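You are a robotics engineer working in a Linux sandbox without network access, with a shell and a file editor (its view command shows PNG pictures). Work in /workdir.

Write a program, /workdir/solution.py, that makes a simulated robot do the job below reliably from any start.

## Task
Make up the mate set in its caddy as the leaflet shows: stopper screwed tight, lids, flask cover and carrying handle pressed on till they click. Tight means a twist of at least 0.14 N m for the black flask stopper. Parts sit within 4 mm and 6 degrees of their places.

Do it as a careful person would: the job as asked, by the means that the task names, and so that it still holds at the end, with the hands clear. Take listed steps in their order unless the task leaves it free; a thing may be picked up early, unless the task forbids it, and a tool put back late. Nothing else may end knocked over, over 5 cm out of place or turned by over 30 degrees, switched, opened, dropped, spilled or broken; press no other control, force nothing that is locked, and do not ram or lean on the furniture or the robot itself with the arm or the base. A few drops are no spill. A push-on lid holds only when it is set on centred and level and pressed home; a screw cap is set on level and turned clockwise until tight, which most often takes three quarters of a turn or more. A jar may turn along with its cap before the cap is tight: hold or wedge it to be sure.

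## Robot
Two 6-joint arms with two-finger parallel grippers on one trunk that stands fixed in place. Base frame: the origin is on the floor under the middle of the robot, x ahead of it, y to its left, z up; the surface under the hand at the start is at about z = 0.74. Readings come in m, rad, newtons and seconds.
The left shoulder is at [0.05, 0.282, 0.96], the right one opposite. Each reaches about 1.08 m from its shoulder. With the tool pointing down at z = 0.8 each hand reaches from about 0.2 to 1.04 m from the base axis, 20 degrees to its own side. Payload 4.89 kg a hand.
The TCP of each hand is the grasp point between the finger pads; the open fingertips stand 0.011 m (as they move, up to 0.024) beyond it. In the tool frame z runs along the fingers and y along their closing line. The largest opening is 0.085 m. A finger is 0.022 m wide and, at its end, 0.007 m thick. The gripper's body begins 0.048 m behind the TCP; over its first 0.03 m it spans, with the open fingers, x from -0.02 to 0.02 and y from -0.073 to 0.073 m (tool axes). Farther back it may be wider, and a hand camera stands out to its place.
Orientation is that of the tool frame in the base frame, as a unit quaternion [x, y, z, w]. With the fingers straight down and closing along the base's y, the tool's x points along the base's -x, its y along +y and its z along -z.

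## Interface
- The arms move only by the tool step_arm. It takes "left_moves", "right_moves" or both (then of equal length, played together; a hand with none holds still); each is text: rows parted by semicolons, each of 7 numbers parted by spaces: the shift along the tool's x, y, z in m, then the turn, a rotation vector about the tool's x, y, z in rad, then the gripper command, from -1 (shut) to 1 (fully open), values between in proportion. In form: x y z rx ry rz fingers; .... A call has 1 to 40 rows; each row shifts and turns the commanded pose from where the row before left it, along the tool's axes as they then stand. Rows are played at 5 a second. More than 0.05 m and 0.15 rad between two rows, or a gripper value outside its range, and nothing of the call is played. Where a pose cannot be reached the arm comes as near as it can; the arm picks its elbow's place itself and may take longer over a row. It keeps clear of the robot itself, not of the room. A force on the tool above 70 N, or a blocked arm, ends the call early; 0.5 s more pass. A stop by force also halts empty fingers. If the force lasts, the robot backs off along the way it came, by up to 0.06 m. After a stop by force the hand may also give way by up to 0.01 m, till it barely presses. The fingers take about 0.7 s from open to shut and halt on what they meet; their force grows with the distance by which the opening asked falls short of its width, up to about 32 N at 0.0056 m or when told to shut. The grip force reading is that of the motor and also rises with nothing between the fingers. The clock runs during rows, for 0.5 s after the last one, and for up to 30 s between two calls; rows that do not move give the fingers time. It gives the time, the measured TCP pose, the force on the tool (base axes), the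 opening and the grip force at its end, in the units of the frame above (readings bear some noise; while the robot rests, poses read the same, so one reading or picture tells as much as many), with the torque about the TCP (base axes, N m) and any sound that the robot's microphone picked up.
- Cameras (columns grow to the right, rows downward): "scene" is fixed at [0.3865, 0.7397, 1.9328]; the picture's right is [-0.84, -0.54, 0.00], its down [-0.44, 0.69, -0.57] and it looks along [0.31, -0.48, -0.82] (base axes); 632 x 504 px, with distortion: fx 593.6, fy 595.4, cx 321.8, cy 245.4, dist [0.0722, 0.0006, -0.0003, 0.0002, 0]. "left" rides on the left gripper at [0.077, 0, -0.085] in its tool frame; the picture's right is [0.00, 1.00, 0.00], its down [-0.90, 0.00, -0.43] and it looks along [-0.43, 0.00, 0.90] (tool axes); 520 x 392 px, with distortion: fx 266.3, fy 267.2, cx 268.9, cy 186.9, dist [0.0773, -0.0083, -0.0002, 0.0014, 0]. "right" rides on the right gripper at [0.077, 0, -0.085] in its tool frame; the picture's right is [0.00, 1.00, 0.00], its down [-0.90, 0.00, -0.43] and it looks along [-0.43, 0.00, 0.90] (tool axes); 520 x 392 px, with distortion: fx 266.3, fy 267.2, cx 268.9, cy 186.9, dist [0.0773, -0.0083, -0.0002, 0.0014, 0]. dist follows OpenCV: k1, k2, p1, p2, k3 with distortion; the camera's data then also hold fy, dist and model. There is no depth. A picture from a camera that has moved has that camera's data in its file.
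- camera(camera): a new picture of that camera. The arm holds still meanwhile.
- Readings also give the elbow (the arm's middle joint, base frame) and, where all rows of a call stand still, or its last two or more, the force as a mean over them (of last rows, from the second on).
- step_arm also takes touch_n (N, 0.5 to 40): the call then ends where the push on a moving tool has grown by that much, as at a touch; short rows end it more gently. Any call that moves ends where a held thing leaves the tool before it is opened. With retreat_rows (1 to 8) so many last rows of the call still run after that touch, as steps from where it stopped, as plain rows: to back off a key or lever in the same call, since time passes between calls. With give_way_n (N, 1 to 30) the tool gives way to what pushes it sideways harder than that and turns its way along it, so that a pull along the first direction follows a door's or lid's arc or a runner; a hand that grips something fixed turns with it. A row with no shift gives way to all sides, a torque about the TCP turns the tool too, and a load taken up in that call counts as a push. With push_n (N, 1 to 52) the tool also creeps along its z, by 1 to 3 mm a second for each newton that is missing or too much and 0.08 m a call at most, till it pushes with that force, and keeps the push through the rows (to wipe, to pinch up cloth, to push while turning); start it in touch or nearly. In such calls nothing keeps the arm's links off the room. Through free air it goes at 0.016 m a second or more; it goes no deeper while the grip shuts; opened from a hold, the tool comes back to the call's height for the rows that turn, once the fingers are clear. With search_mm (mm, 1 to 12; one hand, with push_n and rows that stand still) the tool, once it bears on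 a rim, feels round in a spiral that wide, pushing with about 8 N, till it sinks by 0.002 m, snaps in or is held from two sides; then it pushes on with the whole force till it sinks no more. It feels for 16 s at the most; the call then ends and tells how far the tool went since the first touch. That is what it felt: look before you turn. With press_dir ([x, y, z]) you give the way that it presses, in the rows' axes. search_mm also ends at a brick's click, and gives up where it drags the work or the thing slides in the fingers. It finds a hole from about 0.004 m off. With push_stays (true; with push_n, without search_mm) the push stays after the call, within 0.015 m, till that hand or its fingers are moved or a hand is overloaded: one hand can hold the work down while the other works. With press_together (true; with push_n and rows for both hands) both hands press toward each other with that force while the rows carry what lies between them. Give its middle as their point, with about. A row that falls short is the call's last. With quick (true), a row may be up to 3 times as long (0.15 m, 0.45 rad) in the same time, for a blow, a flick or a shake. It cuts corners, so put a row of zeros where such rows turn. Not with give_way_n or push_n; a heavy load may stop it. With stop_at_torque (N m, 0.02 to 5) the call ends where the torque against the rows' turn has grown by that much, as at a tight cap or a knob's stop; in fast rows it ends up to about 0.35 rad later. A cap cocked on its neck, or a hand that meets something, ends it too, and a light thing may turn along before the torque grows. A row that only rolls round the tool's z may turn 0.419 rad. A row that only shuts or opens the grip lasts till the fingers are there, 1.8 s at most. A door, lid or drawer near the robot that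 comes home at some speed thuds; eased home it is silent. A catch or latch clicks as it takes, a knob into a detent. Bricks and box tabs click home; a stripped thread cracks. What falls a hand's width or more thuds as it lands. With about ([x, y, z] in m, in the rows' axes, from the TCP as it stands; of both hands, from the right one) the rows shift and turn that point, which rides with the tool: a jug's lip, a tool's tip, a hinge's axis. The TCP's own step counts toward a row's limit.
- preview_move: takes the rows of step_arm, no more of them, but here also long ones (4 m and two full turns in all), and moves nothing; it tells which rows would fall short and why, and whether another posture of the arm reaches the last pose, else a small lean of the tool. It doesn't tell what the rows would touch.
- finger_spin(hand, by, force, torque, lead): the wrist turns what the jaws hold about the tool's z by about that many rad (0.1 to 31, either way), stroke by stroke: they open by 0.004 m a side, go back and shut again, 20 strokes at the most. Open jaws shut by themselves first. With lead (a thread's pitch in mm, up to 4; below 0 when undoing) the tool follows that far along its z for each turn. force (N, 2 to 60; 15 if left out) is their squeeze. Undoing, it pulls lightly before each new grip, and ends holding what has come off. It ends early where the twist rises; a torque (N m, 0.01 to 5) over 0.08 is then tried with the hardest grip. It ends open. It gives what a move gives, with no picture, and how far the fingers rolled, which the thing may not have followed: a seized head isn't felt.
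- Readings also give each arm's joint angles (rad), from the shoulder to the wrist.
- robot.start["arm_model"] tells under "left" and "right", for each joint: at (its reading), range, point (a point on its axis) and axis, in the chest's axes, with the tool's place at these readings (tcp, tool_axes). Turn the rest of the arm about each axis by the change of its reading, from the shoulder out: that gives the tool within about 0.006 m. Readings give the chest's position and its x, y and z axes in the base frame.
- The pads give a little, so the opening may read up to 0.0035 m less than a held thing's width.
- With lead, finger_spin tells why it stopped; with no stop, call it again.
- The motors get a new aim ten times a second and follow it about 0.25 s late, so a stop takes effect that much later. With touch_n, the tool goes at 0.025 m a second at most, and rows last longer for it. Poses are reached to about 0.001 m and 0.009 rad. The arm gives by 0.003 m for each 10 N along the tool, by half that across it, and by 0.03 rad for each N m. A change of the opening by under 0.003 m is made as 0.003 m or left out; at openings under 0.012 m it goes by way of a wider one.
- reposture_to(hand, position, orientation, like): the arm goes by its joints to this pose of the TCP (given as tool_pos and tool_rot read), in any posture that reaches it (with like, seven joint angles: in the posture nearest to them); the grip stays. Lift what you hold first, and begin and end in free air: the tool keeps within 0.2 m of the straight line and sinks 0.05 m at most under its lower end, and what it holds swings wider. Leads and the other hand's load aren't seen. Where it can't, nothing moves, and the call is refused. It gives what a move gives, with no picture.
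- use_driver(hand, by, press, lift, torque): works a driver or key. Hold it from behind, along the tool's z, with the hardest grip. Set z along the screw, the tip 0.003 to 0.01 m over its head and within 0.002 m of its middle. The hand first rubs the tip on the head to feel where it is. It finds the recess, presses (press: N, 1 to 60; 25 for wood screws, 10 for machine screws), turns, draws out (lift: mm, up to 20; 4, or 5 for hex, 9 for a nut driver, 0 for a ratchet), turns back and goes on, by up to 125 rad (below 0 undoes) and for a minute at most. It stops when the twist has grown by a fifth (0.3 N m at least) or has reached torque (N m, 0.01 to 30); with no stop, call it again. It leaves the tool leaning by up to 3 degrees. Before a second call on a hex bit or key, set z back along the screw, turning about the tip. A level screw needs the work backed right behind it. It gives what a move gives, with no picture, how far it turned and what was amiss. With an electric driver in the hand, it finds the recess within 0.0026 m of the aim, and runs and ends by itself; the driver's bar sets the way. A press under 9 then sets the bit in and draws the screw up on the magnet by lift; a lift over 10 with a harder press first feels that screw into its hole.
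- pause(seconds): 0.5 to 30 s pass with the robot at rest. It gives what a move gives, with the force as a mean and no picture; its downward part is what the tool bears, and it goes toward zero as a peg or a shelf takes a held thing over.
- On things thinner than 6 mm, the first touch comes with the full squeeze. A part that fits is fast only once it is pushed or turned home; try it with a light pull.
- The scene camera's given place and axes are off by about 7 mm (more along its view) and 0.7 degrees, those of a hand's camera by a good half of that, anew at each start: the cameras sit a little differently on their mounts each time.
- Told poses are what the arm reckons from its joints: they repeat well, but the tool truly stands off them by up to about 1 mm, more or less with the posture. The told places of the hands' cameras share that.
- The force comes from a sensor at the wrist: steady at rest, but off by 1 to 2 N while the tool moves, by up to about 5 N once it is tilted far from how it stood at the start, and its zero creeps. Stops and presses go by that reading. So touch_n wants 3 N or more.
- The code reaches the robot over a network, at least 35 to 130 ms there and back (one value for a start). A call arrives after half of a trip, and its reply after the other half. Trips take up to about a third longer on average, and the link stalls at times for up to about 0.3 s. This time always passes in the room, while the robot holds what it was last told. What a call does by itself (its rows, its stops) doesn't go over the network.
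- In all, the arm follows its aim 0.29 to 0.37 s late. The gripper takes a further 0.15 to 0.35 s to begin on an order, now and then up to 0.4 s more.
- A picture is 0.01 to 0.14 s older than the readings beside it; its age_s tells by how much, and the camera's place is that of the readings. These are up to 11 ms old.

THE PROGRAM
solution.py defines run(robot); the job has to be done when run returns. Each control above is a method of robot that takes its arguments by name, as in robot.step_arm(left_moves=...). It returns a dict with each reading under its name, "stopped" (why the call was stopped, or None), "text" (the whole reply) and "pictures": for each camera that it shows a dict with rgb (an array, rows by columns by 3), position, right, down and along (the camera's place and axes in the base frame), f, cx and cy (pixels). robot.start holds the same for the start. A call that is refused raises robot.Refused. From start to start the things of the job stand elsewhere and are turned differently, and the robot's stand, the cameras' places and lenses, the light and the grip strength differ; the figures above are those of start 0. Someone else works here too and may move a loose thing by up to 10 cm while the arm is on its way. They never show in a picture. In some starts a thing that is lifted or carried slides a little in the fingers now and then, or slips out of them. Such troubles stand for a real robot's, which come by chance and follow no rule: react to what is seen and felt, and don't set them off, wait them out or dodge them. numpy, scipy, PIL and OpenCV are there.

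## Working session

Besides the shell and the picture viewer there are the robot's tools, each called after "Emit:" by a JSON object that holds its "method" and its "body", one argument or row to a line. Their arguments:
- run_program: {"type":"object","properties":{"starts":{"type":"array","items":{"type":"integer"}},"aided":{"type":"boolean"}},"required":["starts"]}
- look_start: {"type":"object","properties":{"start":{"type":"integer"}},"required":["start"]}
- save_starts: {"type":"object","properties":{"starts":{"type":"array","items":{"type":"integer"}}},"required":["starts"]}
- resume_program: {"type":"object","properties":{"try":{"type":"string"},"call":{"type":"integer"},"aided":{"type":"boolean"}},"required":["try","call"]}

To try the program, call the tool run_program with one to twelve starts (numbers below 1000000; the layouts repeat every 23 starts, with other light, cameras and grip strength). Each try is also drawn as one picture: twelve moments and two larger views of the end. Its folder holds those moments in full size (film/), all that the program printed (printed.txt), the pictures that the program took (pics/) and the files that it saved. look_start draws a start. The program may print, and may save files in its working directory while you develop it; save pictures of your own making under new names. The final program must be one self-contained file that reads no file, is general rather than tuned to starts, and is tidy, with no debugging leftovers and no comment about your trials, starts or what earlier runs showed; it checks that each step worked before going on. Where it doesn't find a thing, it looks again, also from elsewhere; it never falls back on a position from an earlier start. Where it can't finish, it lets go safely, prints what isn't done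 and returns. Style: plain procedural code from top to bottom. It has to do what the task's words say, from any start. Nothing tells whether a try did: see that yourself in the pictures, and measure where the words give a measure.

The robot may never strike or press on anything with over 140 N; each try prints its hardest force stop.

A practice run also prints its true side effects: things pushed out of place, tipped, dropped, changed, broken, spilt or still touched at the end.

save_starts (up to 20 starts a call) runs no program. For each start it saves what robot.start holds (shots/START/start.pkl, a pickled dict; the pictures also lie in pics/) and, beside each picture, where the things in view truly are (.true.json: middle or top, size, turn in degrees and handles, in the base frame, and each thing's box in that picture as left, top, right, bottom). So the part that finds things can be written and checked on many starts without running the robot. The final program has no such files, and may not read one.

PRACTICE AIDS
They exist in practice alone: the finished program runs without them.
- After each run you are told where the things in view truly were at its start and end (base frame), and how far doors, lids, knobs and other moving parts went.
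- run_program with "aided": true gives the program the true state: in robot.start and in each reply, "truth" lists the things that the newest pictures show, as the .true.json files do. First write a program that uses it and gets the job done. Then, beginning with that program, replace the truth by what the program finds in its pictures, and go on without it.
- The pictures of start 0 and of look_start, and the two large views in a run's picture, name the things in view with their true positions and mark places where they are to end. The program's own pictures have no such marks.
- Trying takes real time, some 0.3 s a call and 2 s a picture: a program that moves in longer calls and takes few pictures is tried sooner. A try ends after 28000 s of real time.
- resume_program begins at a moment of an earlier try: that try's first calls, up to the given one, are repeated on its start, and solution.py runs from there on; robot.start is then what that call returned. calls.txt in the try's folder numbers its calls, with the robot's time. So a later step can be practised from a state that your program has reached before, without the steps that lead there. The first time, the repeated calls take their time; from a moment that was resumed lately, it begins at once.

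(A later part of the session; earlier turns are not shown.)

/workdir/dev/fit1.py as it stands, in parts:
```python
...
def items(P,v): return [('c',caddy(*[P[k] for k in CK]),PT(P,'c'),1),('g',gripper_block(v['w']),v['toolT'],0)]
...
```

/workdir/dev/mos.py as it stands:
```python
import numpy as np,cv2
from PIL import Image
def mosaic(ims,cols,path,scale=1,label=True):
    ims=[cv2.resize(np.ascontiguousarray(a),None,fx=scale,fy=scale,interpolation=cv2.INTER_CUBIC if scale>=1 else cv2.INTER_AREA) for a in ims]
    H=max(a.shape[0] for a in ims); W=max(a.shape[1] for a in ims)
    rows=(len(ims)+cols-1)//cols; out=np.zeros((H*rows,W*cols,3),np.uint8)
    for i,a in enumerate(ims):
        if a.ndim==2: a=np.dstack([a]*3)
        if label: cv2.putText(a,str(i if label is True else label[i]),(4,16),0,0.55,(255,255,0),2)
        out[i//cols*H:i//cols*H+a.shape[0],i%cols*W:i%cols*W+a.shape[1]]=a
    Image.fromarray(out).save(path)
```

View /workdir/v/a.png

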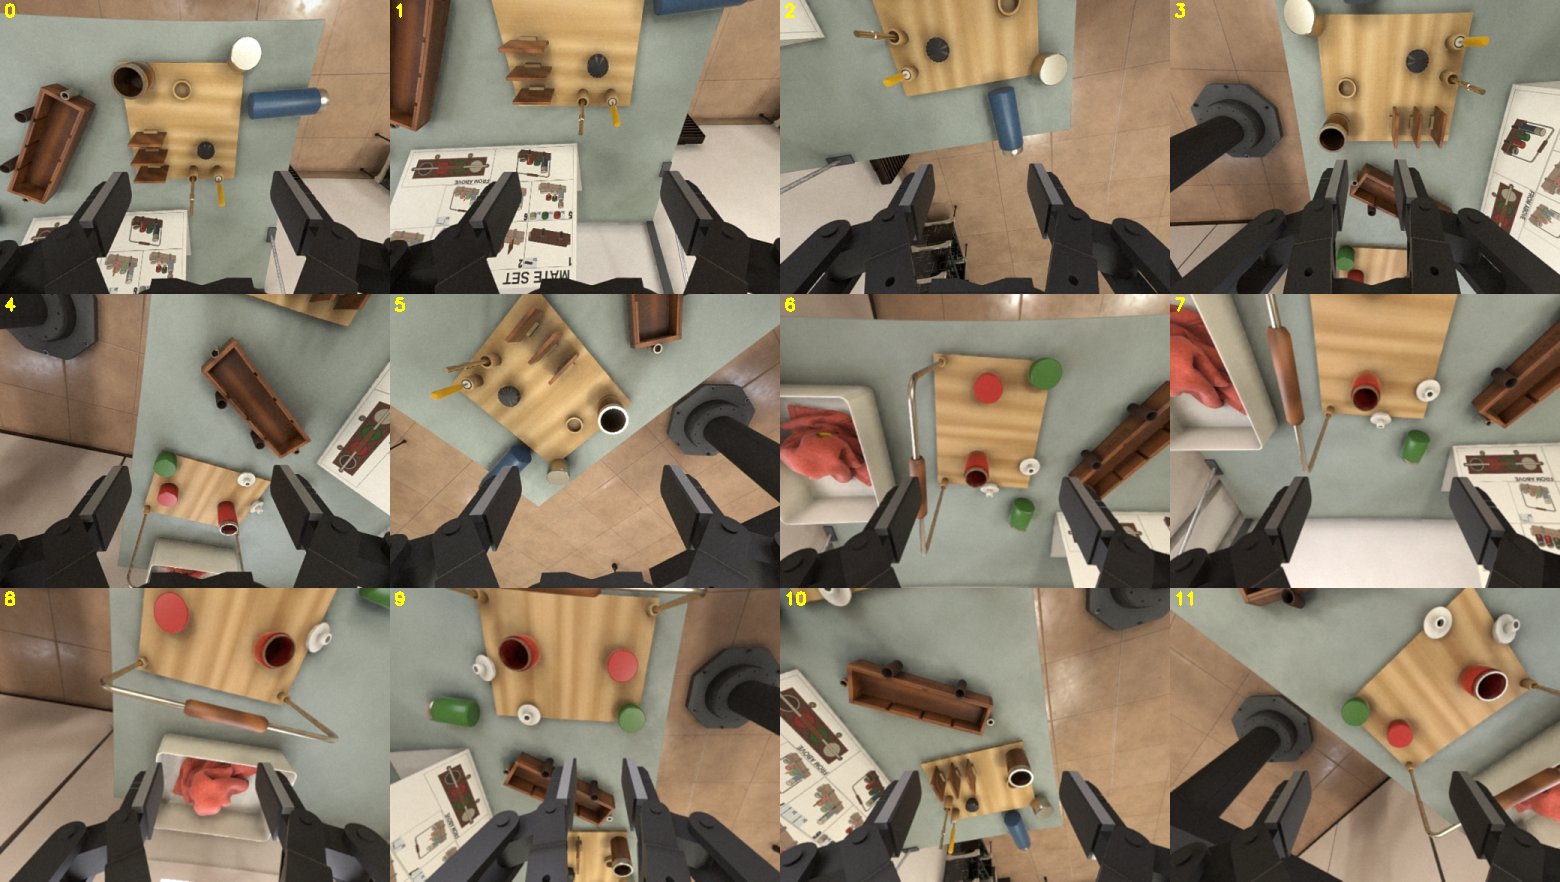

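View /workdir/v/b.png

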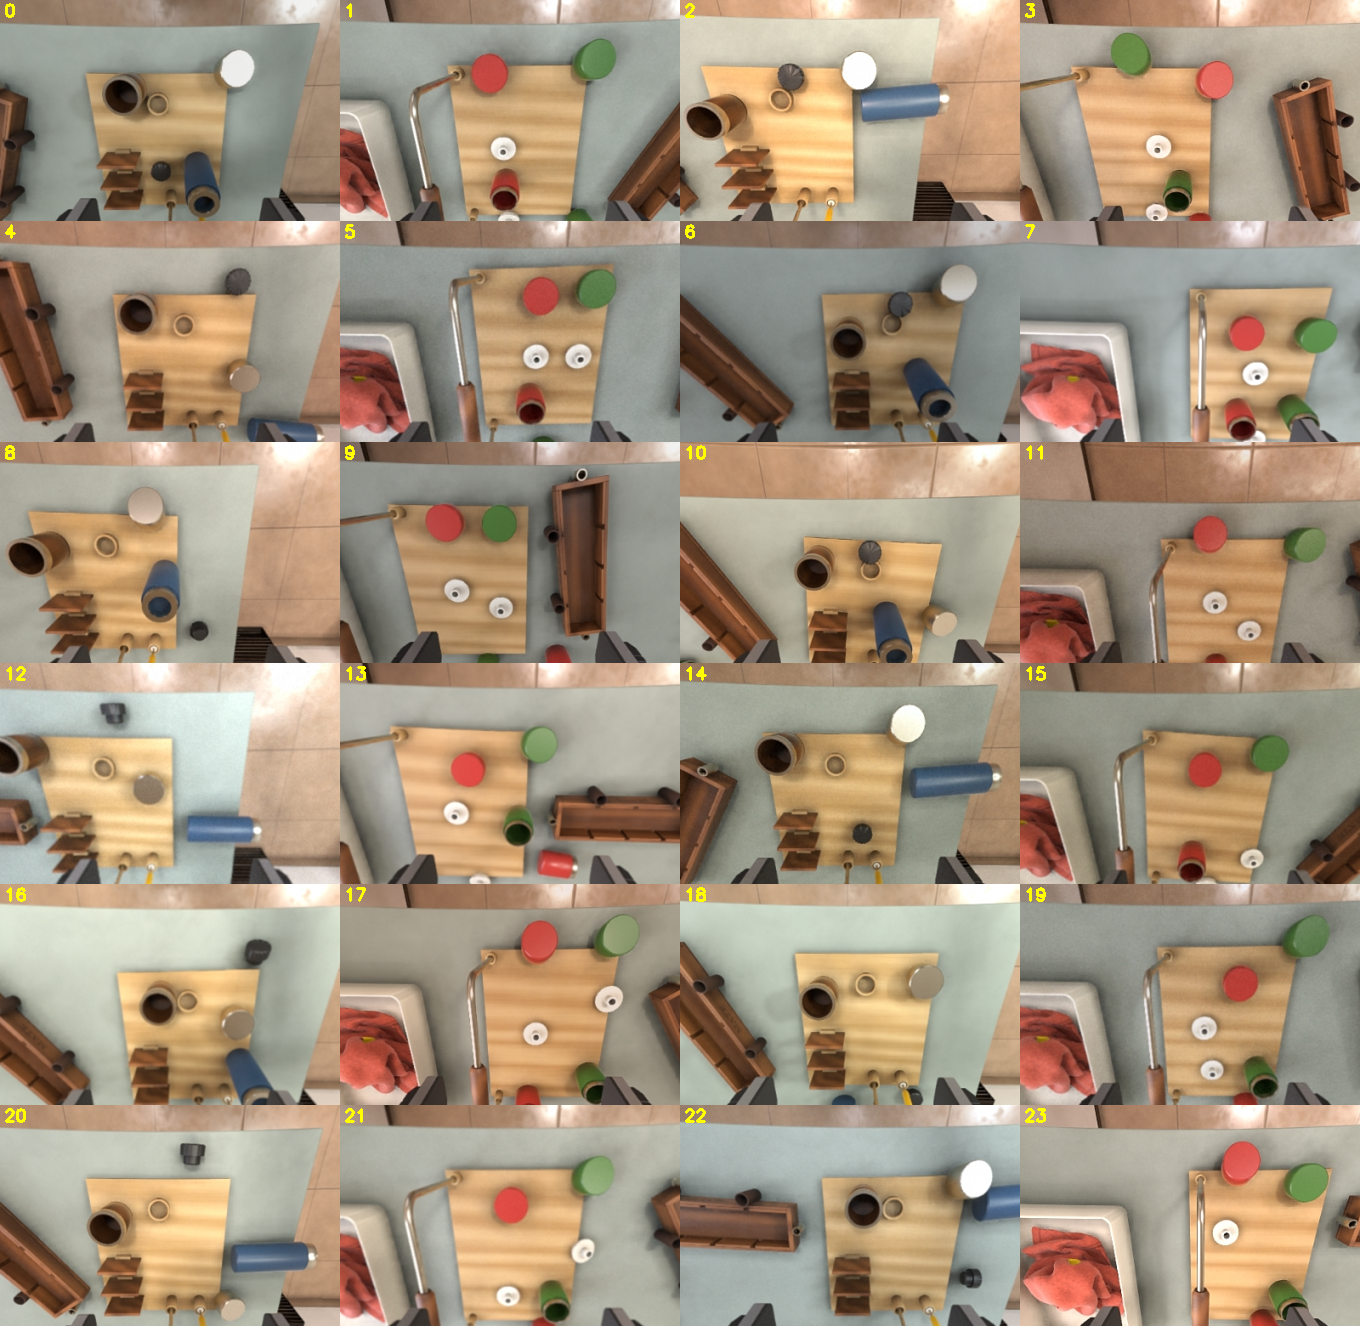

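```bash
cd /workdir/dev; cat fit2.py | head -20; sed -n 1,16p fit1.py; python -c "
import pickle
P=pickle.load(open('fit1b.pkl','rb')); print({k:round(v,2) for k,v in P.items()})
P=pickle.load(open('fit3.pkl','rb')); print({k:round(v,1) for k,v in P.items() if '.' in k})"; python -c "
import pickle,numpy as np
from mos import mosaic
V=pickle.load(open('../runs/006_start16/views.pkl','rb'))
D=pickle.load(open('../runs/008_start34/views.pkl','rb'))['views']
mosaic([V[18]['rgb'],V[19]['rgb'],D[9]['rgb'],V[6]['rgb']],2,'../v/a.png',1.4)"
```

```text
from fit1 import *
P=pickle.load(open('/workdir/dev/fit1b.pkl','rb'))
@functools.lru_cache(200)
def pads(w,px,pn,ps,pt,pl,pz,py,pe):
    t=tip(w)/MM; h=w/2/MM; e=[]
    for s in (1,-1):
        def L(a,b,n): 
            a=np.array(a)*MM; b=np.array(b)*MM
            return np.hstack([a+np.outer((np.arange(n)+.5)/n,b-a),np.tile(unit(b-a),(n,1))])
        e+=[L([px,s*(h+ps),t-35],[px,s*(h+ps),t-6],10),L([px,s*(h+pt),t-35],[px,s*(h+pt),t-6],10),L([px,s*(h+2.5),t-pl],[px,s*(h+6.5),t-pl],4),
            L([-pn,s*(h+py),t-35],[-pn,s*(h+py),t-6],10),L([-5,s*(h+py),t+pz],[5,s*(h+py),t+pz],5),L([px,s*(h+2),t+pe],[px,s*(h+6),t+pe],4)]
    return model([],[box((0,1),(0,1),(-200,-199))],e)
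PK=dict(px_=11,pn=11,ps=1.3,pt=7.6,pl=37.5,pz=0,py=0,pe=-1)
P.update(PK)
def items2(P,v): return [('g',pads(v['w'],*[P[k] for k in PK]),v['toolT'],1)]
def coarse(s,h):
    best=None
    G=[]
    for v in s.views:
        g=v['img'].mean(2); gx=cv2.GaussianBlur(cv2.Sobel(g,cv2.CV_32F,1,0),(0,0),1.2); gy=cv2.GaussianBlur(cv2.Sobel(g,cv2.CV_32F,0,1),(0,0),1.2)
import sys; sys.path.insert(0,'/workdir/dev')
from shapefit import *
o=pickle.load(open('/workdir/runs/006_start16/views.pkl','rb'))[:-1]
V=[mkview(p) for p in o]
@functools.lru_cache(200)
def caddy(L,Wd,H,Li,Wi,tx,ty,tr,tb,th,sx,sr,sb,sh,px,sw,sd,tl,sl):
    rods=[drum(tl,th,tr,'dark','b',s*tx,-ty) for s in (1,-1)]+[drum(sl,sh,sr,'steel','b',s*sx,0) for s in (1,-1)]
    boxes=[box((-L,L),(s*Wi,s*Wd),(0,H)) for s in (1,-1)]+[box((s*Li,s*L),(-Wd,Wd),(0,H)) for s in (1,-1)]
    e=[cage((-L,L),(-Wd,Wd),(0,H)),frame((-Li,Li),(-Wi,Wi),H)]
    e+=[ring([s*tx,-ty,th],tb) for s in (1,-1)]+[ring([s*sx,0,sh],sb) for s in (1,-1)]
    for x in (-px,0,px):
        for s in (1,-1):
            for q in (1,-1): e+=[line([x+q*sw,s*Wi,25],[x+q*sw,s*Wi,H]),line([x+q*sw,s*(Wi+0.5),H],[x+q*sw,s*(sd-0.5),H],1.5)]
            e+=[line([x-2,s*sd,H],[x+2,s*sd,H],1.5)]
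    return model(rods,boxes,e)
CK=dict(L=140.5,Wd=40,H=50,Li=132.5,Wi=31.5,tx=68,ty=50.5,tr=10.5,tb=8,th=56,sx=148.5,sr=8,sb=5.5,sh=50,px=68,sw=3.6,sd=35.5,tl=3,sl=15)
{'L': np.float64(140.57), 'Wd': np.float64(39.79), 'H': np.float64(44.76), 'Li': np.float64(133.08), 'Wi': np.float64(31.02), 'tx': np.float64(67.95), 'ty': np.float64(49.93), 'tr': np.float64(10.6), 'tb': np.float64(9.17), 'th': np.float64(54.9), 'sx': np.float64(147.72), 'sr': np.float64(7.75), 'sb': np.float64(5.58), 'sh': np.float64(45.06), 'px': np.float64(68.03), 'sw': np.float64(4.52), 'sd': np.float64(34.99), 'tl': 3, 'sl': 15, 'cx': np.float64(823.8), 'cy': np.float64(-55.47), 'cz': np.float64(742.54), 'cc': np.float64(-3.6), 'ca': np.float64(-0.02), 'cb': np.float64(0.07), 'left0': 0, 'left1': 0, 'left2': 0, 'left3': 0, 'left4': 0, 'left5': 0, 'right0': np.float64(0.95), 'right1': np.float64(2.3), 'right2': np.float64(0.96), 'right3': np.float64(-3.43), 'right4': np.float64(14.18), 'right5': np.float64(-10.44)}
{'lb.L': np.float64(140.0), 'lb.W': np.float64(124.9), 'lb.rr': np.float64(17.5), 'lb.rb': np.float64(14.0), 'lb.rh': np.float64(14.6), 'lb.sr': np.float64(11.5), 'lb.sb': np.float64(7.9), 'lb.sh': np.float64(39.3), 'lb.rx': np.float64(-86.5), 'rb.L': np.float64(159.5), 'rb.W': np.float64(119.6), 'rb.sr': np.float64(8.6), 'rb.sh': np.float64(28.3), 'div.t': np.float64(3.0), 'div.w': np.float64(34.3), 'div.h': np.float64(66.6), 'tin.r': np.float64(27.6), 'tin.h': np.float64(64.6), 'tin.n': np.float64(24.9), 'tin.b': np.float64(22.7), 'tin.H': np.float64(76.3), 'flask.r': np.float64(27.6), 'flask.h': np.float64(127.9), 'flask.n': np.float64(24.2), 'flask.b': np.float64(15.7), 'flask.H': np.float64(142.9), 'mate.r': np.float64(27.6), 'mate.h': np.float64(65.9), 'mate.n': np.float64(28.1), 'mate.b':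 np.float64(23.7), 'mate.H': np.float64(81.2), 'lid.r': np.float64(28.5), 'lid.H': np.float64(35.2), 'cover.r': 28.5, 'cover.H': 40.0, 'pour.p': np.float64(20.4), 'pour.h': np.float64(8.3), 'pour.r': np.float64(24.4), 'pour.h2': np.float64(10.4), 'pour.s': np.float64(8.8), 'pour.b': np.float64(5.7), 'pour.H': np.float64(26.6), 'stop.p': np.float64(11.8), 'stop.h': np.float64(14.0), 'stop.r': np.float64(19.9), 'stop.H': np.float64(28.2), 'straw.r': np.float64(3.3), 'straw.H': np.float64(151.8), 'brush.r': np.float64(5.8), 'brush.h': np.float64(70.0), 'brush.H': np.float64(123.8)}
```

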